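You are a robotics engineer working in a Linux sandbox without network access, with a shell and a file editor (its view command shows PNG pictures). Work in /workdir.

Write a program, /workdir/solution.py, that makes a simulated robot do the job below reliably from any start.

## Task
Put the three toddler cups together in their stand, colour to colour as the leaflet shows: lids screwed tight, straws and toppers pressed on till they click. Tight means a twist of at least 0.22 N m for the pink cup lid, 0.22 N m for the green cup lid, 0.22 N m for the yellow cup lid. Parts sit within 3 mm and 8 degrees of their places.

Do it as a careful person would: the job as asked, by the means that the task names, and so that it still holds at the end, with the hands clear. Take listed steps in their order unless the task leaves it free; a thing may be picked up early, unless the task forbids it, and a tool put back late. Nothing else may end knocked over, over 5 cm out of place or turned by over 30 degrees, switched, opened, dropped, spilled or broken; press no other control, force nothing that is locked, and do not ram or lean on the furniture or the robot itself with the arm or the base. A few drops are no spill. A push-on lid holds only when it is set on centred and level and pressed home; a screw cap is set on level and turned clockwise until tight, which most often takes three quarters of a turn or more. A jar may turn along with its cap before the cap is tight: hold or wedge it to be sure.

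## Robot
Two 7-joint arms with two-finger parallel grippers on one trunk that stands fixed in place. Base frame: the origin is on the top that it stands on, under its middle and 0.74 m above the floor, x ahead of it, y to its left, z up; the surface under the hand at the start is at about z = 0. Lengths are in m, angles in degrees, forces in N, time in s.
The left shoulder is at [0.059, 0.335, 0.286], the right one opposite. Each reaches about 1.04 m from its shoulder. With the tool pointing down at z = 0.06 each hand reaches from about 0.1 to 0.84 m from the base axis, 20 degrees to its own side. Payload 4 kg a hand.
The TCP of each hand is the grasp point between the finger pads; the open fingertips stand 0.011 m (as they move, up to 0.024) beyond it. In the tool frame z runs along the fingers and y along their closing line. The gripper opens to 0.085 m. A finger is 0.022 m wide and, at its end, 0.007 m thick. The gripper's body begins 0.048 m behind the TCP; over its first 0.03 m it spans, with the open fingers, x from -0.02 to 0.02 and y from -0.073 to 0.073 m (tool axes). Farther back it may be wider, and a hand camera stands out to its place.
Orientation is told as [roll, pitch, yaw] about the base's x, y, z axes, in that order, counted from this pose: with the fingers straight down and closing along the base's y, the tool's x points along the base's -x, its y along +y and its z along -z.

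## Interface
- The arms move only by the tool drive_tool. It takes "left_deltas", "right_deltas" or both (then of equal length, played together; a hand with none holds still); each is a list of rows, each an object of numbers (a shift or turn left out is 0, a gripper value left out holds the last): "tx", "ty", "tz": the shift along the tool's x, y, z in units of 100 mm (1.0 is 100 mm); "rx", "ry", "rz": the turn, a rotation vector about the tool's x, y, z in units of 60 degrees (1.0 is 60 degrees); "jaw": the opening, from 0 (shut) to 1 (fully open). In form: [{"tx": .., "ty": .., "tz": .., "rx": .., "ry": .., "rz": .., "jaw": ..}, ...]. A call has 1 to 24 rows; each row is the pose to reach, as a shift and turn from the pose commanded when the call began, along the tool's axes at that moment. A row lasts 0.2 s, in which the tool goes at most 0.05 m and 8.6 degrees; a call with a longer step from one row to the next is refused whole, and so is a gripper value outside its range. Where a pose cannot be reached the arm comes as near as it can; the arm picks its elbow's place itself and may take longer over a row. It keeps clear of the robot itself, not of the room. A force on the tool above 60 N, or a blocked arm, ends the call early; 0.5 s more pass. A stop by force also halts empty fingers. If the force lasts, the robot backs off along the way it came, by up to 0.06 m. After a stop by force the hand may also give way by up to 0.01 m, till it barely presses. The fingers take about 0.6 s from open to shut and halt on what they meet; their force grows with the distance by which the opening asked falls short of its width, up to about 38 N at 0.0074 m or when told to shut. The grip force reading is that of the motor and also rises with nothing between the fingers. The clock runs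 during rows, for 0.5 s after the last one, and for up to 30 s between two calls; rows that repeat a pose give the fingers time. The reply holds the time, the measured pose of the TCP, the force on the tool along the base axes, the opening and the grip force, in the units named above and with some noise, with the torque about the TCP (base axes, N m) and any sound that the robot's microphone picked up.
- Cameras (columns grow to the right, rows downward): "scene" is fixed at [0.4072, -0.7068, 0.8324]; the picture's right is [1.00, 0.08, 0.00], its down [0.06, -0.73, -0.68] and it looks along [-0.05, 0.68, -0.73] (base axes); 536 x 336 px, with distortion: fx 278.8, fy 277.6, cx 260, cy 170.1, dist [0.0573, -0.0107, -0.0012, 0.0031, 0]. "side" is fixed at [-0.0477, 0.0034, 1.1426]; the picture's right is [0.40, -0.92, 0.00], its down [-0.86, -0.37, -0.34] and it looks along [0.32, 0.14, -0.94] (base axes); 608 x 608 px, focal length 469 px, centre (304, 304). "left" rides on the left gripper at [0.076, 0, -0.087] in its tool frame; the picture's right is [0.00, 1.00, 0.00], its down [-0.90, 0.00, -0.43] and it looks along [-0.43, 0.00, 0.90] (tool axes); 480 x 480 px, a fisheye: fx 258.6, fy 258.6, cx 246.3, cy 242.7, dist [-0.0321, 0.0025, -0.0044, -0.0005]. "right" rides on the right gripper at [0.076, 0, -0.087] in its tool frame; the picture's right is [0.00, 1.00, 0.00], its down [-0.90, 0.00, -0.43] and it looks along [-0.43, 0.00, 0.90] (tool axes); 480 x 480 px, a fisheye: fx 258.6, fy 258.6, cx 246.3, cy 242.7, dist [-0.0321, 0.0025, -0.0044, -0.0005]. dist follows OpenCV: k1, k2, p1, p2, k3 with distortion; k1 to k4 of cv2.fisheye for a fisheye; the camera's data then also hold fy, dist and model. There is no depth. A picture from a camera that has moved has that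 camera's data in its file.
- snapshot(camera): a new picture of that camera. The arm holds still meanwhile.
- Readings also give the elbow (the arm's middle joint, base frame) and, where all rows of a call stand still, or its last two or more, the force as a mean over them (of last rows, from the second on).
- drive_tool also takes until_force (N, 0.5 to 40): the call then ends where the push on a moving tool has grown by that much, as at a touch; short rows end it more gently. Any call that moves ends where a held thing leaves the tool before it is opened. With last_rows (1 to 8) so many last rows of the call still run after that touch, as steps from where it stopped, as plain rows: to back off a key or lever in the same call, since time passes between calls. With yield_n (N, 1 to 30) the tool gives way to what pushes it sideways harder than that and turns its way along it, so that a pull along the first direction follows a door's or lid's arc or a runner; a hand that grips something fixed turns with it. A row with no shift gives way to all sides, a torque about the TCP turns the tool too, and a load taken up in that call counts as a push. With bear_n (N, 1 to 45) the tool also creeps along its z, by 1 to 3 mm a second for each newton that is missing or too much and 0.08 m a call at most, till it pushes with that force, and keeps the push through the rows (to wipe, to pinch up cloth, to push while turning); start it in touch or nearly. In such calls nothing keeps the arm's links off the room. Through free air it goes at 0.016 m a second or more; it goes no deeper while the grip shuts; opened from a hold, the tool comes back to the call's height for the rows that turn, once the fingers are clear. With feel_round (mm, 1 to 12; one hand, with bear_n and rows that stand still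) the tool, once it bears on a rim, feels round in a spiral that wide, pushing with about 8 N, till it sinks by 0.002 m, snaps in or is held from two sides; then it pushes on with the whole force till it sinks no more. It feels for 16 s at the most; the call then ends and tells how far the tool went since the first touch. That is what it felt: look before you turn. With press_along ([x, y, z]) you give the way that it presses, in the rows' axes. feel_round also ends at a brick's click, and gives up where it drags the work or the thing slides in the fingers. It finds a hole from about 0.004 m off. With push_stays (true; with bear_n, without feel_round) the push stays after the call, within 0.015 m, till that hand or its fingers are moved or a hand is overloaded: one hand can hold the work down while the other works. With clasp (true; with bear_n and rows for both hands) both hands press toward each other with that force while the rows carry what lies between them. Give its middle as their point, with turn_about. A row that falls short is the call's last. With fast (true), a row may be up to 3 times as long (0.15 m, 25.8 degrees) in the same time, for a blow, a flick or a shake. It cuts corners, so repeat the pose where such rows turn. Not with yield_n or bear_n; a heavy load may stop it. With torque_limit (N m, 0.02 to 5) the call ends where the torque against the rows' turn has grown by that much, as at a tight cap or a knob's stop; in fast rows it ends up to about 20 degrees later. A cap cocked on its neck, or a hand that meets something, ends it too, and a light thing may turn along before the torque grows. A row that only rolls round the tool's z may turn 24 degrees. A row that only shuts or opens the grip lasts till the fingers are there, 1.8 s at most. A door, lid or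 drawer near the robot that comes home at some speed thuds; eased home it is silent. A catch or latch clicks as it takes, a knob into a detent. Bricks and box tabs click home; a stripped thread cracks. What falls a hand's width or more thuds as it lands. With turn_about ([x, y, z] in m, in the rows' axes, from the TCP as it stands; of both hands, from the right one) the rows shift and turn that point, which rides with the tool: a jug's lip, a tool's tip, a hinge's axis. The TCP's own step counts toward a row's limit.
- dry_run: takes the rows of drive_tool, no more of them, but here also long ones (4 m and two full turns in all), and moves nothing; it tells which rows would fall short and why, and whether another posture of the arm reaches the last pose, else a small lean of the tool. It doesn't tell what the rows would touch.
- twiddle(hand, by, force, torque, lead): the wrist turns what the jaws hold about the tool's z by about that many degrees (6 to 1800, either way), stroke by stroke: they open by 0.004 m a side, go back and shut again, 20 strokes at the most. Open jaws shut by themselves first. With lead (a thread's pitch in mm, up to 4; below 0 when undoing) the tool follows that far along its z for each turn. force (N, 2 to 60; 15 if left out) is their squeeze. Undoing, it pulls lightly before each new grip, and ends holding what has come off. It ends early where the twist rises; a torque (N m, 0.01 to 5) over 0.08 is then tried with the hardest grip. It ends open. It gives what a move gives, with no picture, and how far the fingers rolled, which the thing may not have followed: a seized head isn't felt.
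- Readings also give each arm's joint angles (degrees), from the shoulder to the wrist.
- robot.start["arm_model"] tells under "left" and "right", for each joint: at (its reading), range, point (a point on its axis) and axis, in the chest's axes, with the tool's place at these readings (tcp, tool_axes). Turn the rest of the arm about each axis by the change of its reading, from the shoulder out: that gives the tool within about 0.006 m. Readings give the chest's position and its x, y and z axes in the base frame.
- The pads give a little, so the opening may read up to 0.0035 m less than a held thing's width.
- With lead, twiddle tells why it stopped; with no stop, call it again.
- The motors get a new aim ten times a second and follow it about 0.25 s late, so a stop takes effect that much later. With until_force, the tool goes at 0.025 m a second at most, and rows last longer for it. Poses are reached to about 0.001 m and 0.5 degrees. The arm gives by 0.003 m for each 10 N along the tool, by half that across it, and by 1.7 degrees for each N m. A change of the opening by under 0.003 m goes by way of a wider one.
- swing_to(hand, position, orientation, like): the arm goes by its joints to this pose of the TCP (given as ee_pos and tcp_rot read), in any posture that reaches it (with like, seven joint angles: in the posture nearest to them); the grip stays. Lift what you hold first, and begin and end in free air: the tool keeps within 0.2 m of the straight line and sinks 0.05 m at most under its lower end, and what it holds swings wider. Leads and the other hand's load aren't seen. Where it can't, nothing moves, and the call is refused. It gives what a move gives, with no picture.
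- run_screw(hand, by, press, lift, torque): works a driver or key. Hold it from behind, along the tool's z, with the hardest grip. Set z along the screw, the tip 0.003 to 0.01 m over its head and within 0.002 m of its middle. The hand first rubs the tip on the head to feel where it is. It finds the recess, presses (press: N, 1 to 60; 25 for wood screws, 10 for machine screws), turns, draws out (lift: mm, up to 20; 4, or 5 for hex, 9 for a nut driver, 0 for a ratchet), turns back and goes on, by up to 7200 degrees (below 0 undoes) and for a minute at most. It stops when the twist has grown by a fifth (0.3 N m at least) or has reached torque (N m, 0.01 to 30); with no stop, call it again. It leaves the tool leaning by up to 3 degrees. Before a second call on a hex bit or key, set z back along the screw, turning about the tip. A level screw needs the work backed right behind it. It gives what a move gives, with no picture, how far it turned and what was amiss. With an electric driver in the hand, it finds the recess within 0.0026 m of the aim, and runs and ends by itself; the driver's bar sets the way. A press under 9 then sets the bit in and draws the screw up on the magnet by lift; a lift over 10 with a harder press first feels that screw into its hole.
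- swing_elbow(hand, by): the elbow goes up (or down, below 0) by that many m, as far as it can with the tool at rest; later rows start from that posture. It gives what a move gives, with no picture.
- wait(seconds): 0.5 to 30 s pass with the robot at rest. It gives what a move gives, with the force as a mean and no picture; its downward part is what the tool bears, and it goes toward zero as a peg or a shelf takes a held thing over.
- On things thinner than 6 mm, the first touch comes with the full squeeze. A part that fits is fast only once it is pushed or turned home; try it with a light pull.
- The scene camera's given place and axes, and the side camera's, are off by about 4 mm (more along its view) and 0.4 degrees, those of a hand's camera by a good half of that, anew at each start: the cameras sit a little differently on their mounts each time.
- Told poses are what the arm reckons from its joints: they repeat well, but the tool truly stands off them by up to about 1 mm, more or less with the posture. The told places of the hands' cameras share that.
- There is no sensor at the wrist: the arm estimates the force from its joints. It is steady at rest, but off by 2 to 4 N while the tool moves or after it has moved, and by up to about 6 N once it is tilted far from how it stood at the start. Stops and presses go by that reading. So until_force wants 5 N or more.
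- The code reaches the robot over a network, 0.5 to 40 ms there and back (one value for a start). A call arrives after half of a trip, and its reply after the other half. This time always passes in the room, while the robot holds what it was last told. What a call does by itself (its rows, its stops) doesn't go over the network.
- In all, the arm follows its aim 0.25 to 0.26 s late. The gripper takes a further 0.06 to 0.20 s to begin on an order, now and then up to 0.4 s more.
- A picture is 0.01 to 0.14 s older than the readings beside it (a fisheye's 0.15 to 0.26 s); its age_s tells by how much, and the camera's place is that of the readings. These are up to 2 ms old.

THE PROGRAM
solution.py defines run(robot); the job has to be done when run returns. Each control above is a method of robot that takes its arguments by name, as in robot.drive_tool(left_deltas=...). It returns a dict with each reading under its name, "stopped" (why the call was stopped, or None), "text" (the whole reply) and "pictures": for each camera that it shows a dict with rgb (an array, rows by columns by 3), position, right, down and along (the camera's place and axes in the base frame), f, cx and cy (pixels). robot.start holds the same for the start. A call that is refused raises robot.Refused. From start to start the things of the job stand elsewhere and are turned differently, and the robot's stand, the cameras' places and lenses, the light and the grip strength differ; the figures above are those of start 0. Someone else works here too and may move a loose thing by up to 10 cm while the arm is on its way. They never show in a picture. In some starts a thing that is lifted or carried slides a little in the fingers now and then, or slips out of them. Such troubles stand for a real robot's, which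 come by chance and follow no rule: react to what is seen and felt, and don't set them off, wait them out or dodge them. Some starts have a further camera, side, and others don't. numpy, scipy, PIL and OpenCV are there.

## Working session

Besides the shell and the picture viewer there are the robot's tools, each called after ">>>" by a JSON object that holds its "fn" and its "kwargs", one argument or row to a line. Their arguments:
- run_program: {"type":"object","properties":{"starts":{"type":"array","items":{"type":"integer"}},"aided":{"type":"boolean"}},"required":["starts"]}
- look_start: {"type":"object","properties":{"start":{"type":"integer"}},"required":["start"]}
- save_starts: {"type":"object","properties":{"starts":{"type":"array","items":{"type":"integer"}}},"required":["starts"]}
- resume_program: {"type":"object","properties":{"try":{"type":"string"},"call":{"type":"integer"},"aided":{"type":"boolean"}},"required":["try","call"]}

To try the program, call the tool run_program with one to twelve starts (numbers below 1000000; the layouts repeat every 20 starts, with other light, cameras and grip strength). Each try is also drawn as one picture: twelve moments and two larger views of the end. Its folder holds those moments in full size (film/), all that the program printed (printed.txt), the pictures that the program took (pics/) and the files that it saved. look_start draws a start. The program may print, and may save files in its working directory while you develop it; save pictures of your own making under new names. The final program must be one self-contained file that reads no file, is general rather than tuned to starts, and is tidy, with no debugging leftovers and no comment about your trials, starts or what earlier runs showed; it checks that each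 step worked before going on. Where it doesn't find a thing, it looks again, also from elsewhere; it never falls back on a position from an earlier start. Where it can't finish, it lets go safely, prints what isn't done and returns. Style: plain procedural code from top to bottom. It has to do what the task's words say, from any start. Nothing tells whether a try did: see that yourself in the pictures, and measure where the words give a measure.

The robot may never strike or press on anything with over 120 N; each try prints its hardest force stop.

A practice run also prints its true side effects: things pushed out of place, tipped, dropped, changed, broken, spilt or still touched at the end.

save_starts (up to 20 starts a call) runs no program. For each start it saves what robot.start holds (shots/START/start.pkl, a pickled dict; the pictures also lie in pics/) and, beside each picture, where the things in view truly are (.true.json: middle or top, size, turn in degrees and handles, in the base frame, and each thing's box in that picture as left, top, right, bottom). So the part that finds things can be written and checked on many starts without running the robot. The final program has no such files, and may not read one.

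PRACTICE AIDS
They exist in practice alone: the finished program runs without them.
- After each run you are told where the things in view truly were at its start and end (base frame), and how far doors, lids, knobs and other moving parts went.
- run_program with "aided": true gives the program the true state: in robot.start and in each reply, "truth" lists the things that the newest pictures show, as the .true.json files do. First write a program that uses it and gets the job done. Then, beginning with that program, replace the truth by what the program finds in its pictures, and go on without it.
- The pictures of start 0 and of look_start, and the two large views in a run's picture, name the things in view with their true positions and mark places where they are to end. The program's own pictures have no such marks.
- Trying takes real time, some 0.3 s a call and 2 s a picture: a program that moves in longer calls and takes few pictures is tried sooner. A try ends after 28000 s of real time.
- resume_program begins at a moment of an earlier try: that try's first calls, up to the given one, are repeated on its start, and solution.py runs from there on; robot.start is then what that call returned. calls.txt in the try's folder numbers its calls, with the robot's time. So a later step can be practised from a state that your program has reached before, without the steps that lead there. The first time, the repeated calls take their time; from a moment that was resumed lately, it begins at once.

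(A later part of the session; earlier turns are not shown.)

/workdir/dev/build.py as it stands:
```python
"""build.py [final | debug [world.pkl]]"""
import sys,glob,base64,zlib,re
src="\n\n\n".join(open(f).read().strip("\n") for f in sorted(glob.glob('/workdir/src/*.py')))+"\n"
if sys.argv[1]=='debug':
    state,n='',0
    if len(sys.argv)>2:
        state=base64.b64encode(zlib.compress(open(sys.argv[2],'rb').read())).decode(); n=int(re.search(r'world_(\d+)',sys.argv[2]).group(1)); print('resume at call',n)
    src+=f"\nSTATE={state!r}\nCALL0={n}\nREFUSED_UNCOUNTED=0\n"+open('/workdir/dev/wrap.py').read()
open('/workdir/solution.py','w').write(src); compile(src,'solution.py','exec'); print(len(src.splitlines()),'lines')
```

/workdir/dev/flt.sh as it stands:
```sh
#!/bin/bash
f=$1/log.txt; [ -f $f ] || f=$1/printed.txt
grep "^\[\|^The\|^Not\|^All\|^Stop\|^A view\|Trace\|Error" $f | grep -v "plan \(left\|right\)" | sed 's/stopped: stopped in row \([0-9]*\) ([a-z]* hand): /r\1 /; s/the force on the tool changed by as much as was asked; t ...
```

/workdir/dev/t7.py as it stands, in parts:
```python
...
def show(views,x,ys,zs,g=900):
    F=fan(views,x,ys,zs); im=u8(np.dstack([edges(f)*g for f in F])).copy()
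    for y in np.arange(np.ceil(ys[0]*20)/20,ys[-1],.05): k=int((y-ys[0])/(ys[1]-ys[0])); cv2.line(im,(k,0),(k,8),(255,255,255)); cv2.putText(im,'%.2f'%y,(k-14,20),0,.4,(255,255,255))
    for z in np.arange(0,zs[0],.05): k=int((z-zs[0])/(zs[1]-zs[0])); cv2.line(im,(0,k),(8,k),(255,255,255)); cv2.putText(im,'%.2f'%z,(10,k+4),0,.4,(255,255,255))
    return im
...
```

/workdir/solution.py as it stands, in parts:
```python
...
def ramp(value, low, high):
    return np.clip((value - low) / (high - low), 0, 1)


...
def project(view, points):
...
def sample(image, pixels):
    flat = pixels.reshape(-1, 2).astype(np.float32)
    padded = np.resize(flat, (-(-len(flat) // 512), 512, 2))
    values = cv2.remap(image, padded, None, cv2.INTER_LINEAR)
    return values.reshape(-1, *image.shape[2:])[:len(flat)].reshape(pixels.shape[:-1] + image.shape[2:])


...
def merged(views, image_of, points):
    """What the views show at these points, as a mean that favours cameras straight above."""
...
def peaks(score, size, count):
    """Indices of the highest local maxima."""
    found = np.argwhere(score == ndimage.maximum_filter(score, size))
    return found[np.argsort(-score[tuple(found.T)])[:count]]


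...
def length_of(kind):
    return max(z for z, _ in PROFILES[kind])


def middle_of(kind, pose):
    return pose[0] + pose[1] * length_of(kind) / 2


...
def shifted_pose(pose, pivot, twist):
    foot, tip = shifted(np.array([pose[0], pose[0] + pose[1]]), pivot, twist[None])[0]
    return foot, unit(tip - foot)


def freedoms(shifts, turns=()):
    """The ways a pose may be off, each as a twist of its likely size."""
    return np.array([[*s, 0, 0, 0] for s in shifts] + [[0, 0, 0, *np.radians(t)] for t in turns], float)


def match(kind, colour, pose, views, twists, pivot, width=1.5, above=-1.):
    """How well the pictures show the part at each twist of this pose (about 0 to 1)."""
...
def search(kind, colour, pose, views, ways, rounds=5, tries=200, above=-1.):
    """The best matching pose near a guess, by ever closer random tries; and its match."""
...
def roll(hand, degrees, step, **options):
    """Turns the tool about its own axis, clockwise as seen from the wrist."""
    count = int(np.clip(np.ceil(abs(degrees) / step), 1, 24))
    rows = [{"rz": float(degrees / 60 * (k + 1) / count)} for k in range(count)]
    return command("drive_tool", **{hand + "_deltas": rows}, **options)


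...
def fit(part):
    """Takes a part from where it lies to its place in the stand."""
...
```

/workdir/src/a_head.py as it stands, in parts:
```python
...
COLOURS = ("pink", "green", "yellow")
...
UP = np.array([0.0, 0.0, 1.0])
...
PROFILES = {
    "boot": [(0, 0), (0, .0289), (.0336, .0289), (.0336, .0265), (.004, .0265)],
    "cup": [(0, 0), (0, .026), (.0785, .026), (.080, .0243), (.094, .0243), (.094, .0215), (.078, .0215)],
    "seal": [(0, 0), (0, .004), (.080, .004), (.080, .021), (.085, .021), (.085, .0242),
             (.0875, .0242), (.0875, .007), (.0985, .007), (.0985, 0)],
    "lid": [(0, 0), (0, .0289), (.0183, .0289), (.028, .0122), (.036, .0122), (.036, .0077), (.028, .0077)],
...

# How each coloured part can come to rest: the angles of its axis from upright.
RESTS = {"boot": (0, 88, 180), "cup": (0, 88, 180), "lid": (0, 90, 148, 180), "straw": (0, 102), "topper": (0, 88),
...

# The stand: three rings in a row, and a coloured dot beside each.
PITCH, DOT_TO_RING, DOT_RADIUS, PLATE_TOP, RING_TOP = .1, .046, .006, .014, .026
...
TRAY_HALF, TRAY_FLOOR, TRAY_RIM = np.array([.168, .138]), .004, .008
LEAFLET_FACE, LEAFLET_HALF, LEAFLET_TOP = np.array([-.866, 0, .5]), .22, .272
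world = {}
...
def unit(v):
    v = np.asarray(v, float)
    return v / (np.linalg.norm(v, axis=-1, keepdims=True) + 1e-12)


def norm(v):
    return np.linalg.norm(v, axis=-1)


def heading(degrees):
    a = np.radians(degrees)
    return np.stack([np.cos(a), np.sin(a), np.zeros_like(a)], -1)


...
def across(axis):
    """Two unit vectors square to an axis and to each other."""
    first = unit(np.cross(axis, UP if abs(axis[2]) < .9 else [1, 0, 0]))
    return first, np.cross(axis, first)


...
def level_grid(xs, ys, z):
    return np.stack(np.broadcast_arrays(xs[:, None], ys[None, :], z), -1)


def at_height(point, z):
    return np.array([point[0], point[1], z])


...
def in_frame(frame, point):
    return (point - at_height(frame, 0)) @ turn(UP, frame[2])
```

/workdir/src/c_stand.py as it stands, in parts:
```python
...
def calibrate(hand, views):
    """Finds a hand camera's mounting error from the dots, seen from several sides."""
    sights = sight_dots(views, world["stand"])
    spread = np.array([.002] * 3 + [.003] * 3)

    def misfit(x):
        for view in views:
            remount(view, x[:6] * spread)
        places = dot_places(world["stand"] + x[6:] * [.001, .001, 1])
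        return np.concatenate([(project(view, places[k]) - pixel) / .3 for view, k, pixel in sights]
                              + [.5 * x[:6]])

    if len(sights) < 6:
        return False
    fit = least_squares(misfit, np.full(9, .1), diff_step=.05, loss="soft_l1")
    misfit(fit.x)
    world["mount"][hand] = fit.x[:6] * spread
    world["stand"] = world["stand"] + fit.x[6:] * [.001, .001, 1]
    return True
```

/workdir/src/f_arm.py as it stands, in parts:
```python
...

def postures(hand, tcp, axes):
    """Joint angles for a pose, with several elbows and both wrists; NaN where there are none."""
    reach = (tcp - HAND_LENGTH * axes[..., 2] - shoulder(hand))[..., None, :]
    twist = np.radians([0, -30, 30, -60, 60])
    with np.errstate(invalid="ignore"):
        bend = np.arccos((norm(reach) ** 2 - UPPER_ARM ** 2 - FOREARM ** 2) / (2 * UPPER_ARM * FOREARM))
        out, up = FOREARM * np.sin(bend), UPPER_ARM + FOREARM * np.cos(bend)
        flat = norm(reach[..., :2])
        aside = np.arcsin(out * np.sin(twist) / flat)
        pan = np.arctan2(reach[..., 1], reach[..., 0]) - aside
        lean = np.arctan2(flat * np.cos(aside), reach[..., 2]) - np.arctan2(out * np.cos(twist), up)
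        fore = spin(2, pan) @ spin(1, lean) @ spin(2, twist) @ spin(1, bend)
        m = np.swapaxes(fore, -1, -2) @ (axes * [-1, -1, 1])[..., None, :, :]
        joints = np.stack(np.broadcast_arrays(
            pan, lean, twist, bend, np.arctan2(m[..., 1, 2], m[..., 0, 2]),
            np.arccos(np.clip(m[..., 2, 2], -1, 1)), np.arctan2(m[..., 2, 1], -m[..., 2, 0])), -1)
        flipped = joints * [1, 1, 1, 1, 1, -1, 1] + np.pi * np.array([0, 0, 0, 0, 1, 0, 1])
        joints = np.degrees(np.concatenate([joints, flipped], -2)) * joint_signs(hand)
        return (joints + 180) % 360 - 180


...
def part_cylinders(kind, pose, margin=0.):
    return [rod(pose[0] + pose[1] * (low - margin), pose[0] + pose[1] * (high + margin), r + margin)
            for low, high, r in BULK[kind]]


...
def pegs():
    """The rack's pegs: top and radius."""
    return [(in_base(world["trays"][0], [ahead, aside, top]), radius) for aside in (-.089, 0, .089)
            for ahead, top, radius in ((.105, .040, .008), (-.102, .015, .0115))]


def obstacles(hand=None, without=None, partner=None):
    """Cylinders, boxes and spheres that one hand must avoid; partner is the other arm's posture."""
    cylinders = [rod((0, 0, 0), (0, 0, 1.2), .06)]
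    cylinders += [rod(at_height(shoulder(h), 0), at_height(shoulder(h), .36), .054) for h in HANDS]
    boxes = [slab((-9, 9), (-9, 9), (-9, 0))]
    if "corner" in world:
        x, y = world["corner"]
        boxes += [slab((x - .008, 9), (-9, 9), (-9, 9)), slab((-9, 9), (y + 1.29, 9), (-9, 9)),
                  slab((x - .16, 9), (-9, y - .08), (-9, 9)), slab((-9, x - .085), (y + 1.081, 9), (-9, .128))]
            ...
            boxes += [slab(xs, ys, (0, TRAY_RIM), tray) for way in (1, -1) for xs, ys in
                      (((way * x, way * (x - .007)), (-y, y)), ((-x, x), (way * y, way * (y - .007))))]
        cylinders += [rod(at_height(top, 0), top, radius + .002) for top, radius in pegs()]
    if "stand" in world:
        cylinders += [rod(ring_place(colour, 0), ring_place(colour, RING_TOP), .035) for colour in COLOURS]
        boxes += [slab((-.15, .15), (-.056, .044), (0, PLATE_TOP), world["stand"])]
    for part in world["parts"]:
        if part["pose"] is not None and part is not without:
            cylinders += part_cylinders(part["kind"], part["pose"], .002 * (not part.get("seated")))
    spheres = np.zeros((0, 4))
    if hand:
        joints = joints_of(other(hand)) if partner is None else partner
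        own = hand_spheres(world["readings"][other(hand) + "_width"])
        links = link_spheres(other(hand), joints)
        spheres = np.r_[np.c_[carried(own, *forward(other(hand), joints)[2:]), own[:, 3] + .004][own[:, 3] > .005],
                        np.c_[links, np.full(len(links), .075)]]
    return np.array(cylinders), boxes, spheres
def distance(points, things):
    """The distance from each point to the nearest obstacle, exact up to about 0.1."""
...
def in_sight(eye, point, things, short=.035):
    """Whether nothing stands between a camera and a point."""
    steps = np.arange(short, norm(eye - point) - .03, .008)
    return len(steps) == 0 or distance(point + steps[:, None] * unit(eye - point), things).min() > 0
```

```bash
cd /workdir && cp -r src v/src_v1
python3 - <<'EOF'
def sub(f,a,b,n=1):
    s=open(f).read(); assert s.count(a)>=1,(f,a); open(f,'w').write(s.replace(a,b) if n==0 else s.replace(a,b,n))
f='src/a_head.py'
s=open(f).read()
a=s.index('# How each coloured part can'); b=s.index('# The stand: three rings')
s=s[:a]+'''# How each part can come to rest: the angles of its axis from upright.
RESTS = {"boot": (0, 90, 180), "cup": (0, 90, 180), "seal": (76,), "lid": (0, 90, 148, 180),
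         "straw": (0, 102), "topper": (0, 88)}

# Where the pads may hold a part: from height, to height, the width there, and a cost.
HOLDS = {
    "boot": [(.015, .034, .058, 0)],
    "cup": [(.056, .095, .052, 0)],
    "seal": [(.0887, .0985, .014, 0), (.05, .078, .008, 20)],
    "lid": [(.004, .020, .058, 0), (.029, .037, .024, 60)],
    "straw": [(.0195, .052, .008, 0)],
    "topper": [(.017, .036, .028, 0)],
}
CUP_WAIST = [(.04, .077, .052, 0)]

# Heights in the stand of a part's foot: when seated, when it first can catch, when it hangs clear.
SEATED = {"boot": .014, "cup": .018, "seal": .029, "lid": .101, "straw": .129, "topper": .167}
ENTRY = {"boot": .026, "cup": .048, "seal": .033, "lid": .1165, "straw": .138, "topper": .181}
HOVER = {"boot": .042, "cup": .064, "seal": .129, "lid": .144, "straw": .154, "topper": .197}
LID_SET_ON = .107
# The height of the opening that takes each part, and the height on the part from which it then shows.
MOUTH = {"boot": .026, "cup": .048, "seal": .113, "lid": .12, "straw": .138, "topper": .15}
SHOWS_FROM = {"boot": .013, "cup": .05, "seal": .084, "lid": .004, "straw": .018, "topper": .001}
CLICKING = ("straw", "topper")

STAND_OFF, LIFT = .05, .05     # how far the hand stands back from a part, and lifts it
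PEEP = .05                     # the least opening at which the camera sees well between the fingers
LID_OPENING, RUN_DOWN = .07, 620
TIGHT, TIGHT_ENOUGH = .5, .33  # N m: the twist aimed at, and the least if the cup slips in the fingers
LEAST_MATCH = .36
TRIES = 6
SURVEY = {"left": [(.25, .52), (.39, .52), (.39, .3), (.39, .09), (.25, .09), (.27, .3)],
          "right": [(.27, -.42), (.39, -.42), (.39, -.26), (.39, -.08), (.25, -.08), (.27, -.26)]}

'''+s[b:]
open(f,'w').write(s)

f='src/c_stand.py'
sub(f,'''    if len(sights) < 6:
        return False
''','')
sub(f,'''    world["stand"] = world["stand"] + fit.x[6:] * [.001, .001, 1]
    return True
''','''    world["stand"] = world["stand"] + fit.x[6:] * [.001, .001, 1]
''')

f='src/f_arm.py'
sub(f,'def postures(hand, tcp, axes):','def postures(hand, tcp, axes, elbows=(0, -30, 30, -60, 60)):')
sub(f,'twist = np.radians([0, -30, 30, -60, 60])','twist = np.radians(elbows)')
sub(f,'''def obstacles(hand=None''','''def solids(cylinders):
    return np.reshape(cylinders, (-1, 8)), [], np.zeros((0, 4))


def obstacles(hand=None''')
sub(f,'.002 * (not part.get("seated")))','.002 * (not part["seated"]))')
EOF
cat > src/g_find.py <<'EOF'
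# ---------------------------------------------------------------- finding the parts

def floor_at(point):
    if (np.abs(in_frame(world["stand"], point)[:2] + [0, .006]) < [.15, .05]).all():
        return PLATE_TOP
    return TRAY_FLOOR * any((np.abs(in_frame(tray, point)[:2]) < TRAY_HALF).all() for tray in world["trays"])


def resting(kind, middle, tilt, azimuth=0.):
    """The pose of a part that rests with its middle over a point, its axis tilted that way."""
    axis = np.cos(np.radians(tilt)) * UP + np.sin(np.radians(tilt)) * heading(azimuth)
    lowest = min(z * axis[2] - r * norm(axis[:2]) for z, r in PROFILES[kind])
    return at_height(middle - axis * length_of(kind) / 2, floor_at(middle) - lowest), axis


def is_upright(pose):
    return abs(pose[1][2]) > .99


def slack(pose, shift, swing=0., lift=0.):
    """The freedoms of a resting part: over the table, and round and about if it lies."""
    shifts = [(shift, 0, 0), (0, shift, 0)] + [(0, 0, lift)] * (lift > 0)
    if is_upright(pose):
        return freedoms(shifts)
    return freedoms(shifts, [swing * UP, min(swing, 4) * across(pose[1])[0]])


def all_ways(pose, shift, swing):
    return freedoms(shift * np.eye(3), swing * np.array(across(pose[1])))


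def best_views(views, point, things, count):
    """The nearest views that show a point."""
    showing = [view for view in views if sample(view["clear"], project(view, point)) > .5]
    showing.sort(key=lambda view: norm(view["eye"] - point))
    return [view for view in showing[:count + 3] if in_sight(view["eye"], point, things)][:count]


def tint(part):
    return None if part["kind"] == "seal" else part["colour"]


def on_table(points):
    """Which points lie over the open table top."""
    x, y = world["corner"]
    off = points[..., :2] - world["leaflet"]
    in_front = (off[..., 0] < -.004) | (np.abs(off[..., 1]) > LEAFLET_HALF + .004)
    within = (points[..., :2] > [x - .7, y - .005]) & (points[..., :2] < [x - .005, y + 1.085])
    return in_front & within.all(-1) & (norm(points[..., :2]) > .055)


def table_grid(cell):
    x, y = world["corner"]
    return level_grid(np.arange(x - .72, x + .04, cell), np.arange(y - .08, y + 1.12, cell), .016)


def colour_spots(views, colour, things):
    """Places on the table where something of this colour is."""
    grid = table_grid(.003)
    seen = merged(views, lambda view: view["masks"][colour], grid).astype(np.float32) * on_table(grid)
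    seen = cv2.GaussianBlur(seen, (0, 0), 1.5) + .3 * cv2.GaussianBlur(seen, (0, 0), 6)
    spots = [grid[i, j] for i, j in peaks(seen, 13, 30) if seen[i, j] > .25]
    return [spot for spot in spots if distance(spot + .016 * UP, things) > 0][:9]


def rough_fit(kind, colour, spot, tilt, views):
    """The best place, and heading, for a part with this tilt near a spot; and its match."""
    standing = tilt % 180 == 0
    steps = np.linspace(-.012, .012, 9) if standing else np.linspace(-.02, .02, 11)
    twists = np.pad(level_grid(steps, steps, 0).reshape(-1, 3), ((0, 0), (0, 3)))
    pose, score = None, -1
    for azimuth in np.arange(0, 360, 360 if standing else 30):
        scores = match(kind, colour, resting(kind, spot, tilt, azimuth), views[:2], twists, spot, 3)
        if scores.max() > score:
            pose, score = resting(kind, spot + twists[scores.argmax(), :3], tilt, azimuth), scores.max()
    if score < .15:
        return pose, score
    return search(kind, colour, pose, views, slack(pose, .003, 10, 0 if standing else .002), 4, 100)


def free_fit(kind, colour, pose, views):
    """The best pose of a part that may lean on something, from a rough one; and its match."""
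    for shift, swing in ((.007, 14), (.003, 6)):
        pose, score = search(kind, colour, pose, views, all_ways(pose, shift, swing), 6, 200)
    return pose, score


def tube_guesses(views):
    """Poses of toppled seals along the thin pale streaks that the views show."""
    cell = .002
    grid = table_grid(cell)
    x, y = np.meshgrid(*[np.arange(-7, 8) * cell] * 2, indexing="ij")
    layers = [merged(views, lambda view: np.log(view["rgb"][..., 1] + 40), grid * [1, 1, z / .016]).astype(np.float32)
              for z in (.011, .016, .021)]
    pale = ramp(merged(views, lambda view: view["pale"], grid).astype(np.float32), .2, .5) * on_table(grid)
    best, best_azimuth = np.zeros(pale.shape), np.zeros(pale.shape)
    for angle in np.arange(0, 180, 6):
        ux, uy, _ = heading(angle)
        bands = [(np.abs(x * ux + y * uy) < .011) * np.exp(-((y * ux - x * uy - offset) / .0016) ** 2)
                 for offset in (0, .0065, -.0065)]
        ridges = []
        for layer in layers:
            middle, left, right = (cv2.filter2D(layer, -1, band / band.sum()) for band in bands)
            ridges.append(pale * np.arctan(20 * (middle - np.maximum(left, right) + .15 * np.abs(left - right))))
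        for azimuth in (angle, angle + 180):
            beyond, *tube = (np.roll(ridges[k], np.round(-ahead * heading(azimuth)[:2] / cell).astype(int), (0, 1))
                             for k, ahead in ((0, -.068), (0, -.036), (1, -.015), (2, .006)))
            score = np.mean(tube, 0) + np.min(tube, 0) - np.maximum(beyond, 0)
            best_azimuth[score > best] = azimuth
            best = np.maximum(best, score)
    return [resting("seal", grid[i, j] + shift * heading(best_azimuth[i, j]), 76, best_azimuth[i, j] + back)
            for i, j in peaks(best, 11, 28) if best[i, j] > .05 for shift, back in ((0, 0), (-.02, 180))]


def seal_fit(pose, views):
    """A seal's pose near a guess, and its match."""
    ways = all_ways(pose, .002, 2)
    if not is_upright(pose):
        side = across(pose[1])[0]
        slides = np.array([[*(ahead * unit(pose[1] * [1, 1, 0]) + aside * side + up * UP), 0, 0, yaw]
                           for ahead in np.arange(-.034, .035, .002) for aside in (-.004, 0, .004)
                           for up in (0, .004) for yaw in (-.06, 0, .06)])
        middle = middle_of("seal", pose)
        pose = shifted_pose(pose, middle, slides[match("seal", None, pose, views[:2], slides, middle, 3).argmax()])
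        ways = freedoms([.003 * pose[1], .002 * side, .003 * UP], [3 * UP, 4 * side])
    pose, score = search("seal", None, pose, views[:3], ways, 4, 120)
    return search("seal", None, pose, views, .4 * ways, 3, 120) if score > .15 else (pose, score)


def adopt(candidates, missing, least):
    """Gives each missing part the best of the poses found for it that is not taken up by another."""
    for score, kind, colour, pose in sorted(candidates, key=lambda candidate: -candidate[0]):
        takers = [part for part in missing if part["pose"] is None and (part["kind"], tint(part)) == (kind, colour)]
        if score > least and takers and on_table(middle_of(kind, pose)):
            taken = solids([cylinder for part in world["parts"] if part["pose"]
                            for cylinder in part_cylinders(part["kind"], part["pose"])])
            if distance(pose[0] + np.outer([.2, .5, .85], pose[1]) * length_of(kind), taken).min() > .003:
                takers[0].update(pose=pose, score=score)


def find_parts(views, missing, near=None):
    """Looks for the missing parts in these views, everywhere or within 0.16 m of a point."""
    def wanted(colour):
        return sorted({part["kind"] for part in missing if part["pose"] is None and tint(part) == colour})

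    def in_range(point):
        return near is None or norm((point - near)[:2]) < .16

    candidates = []
    for upright in (True, False):
        things = obstacles()
        for colour in filter(wanted, COLOURS):
            for spot in filter(in_range, colour_spots(views, colour, things)):
                showing = best_views(views, spot, things, 4)
                for kind in wanted(colour):
                    for tilt in RESTS[kind][:1] if upright else RESTS[kind]:
                        pose, score = rough_fit(kind, colour, spot, tilt, showing)
                        candidates.append((score, kind, colour, pose))
                        if not upright and score > .2:
                            pose, score = free_fit(kind, colour, pose, showing)
                            candidates.append((score - .08, kind, colour, pose))
        adopt(candidates, missing, .55 if upright else .3)
    if wanted(None):
        things = obstacles()
        for guess in tube_guesses(views) + [(at_height(top, TRAY_FLOOR), UP) for top, _ in pegs()]:
            if in_range(guess[0]):
                pose, score = seal_fit(guess, best_views(views, middle_of("seal", guess), things, 6))
                doubted = any(norm(middle_of("seal", pose) - place) < .015 for place in world["doubted"])
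                candidates.append((score - .1 * doubted, "seal", None, pose))
        adopt(candidates, missing, .25)
EOF
```

```text
(no output)
```

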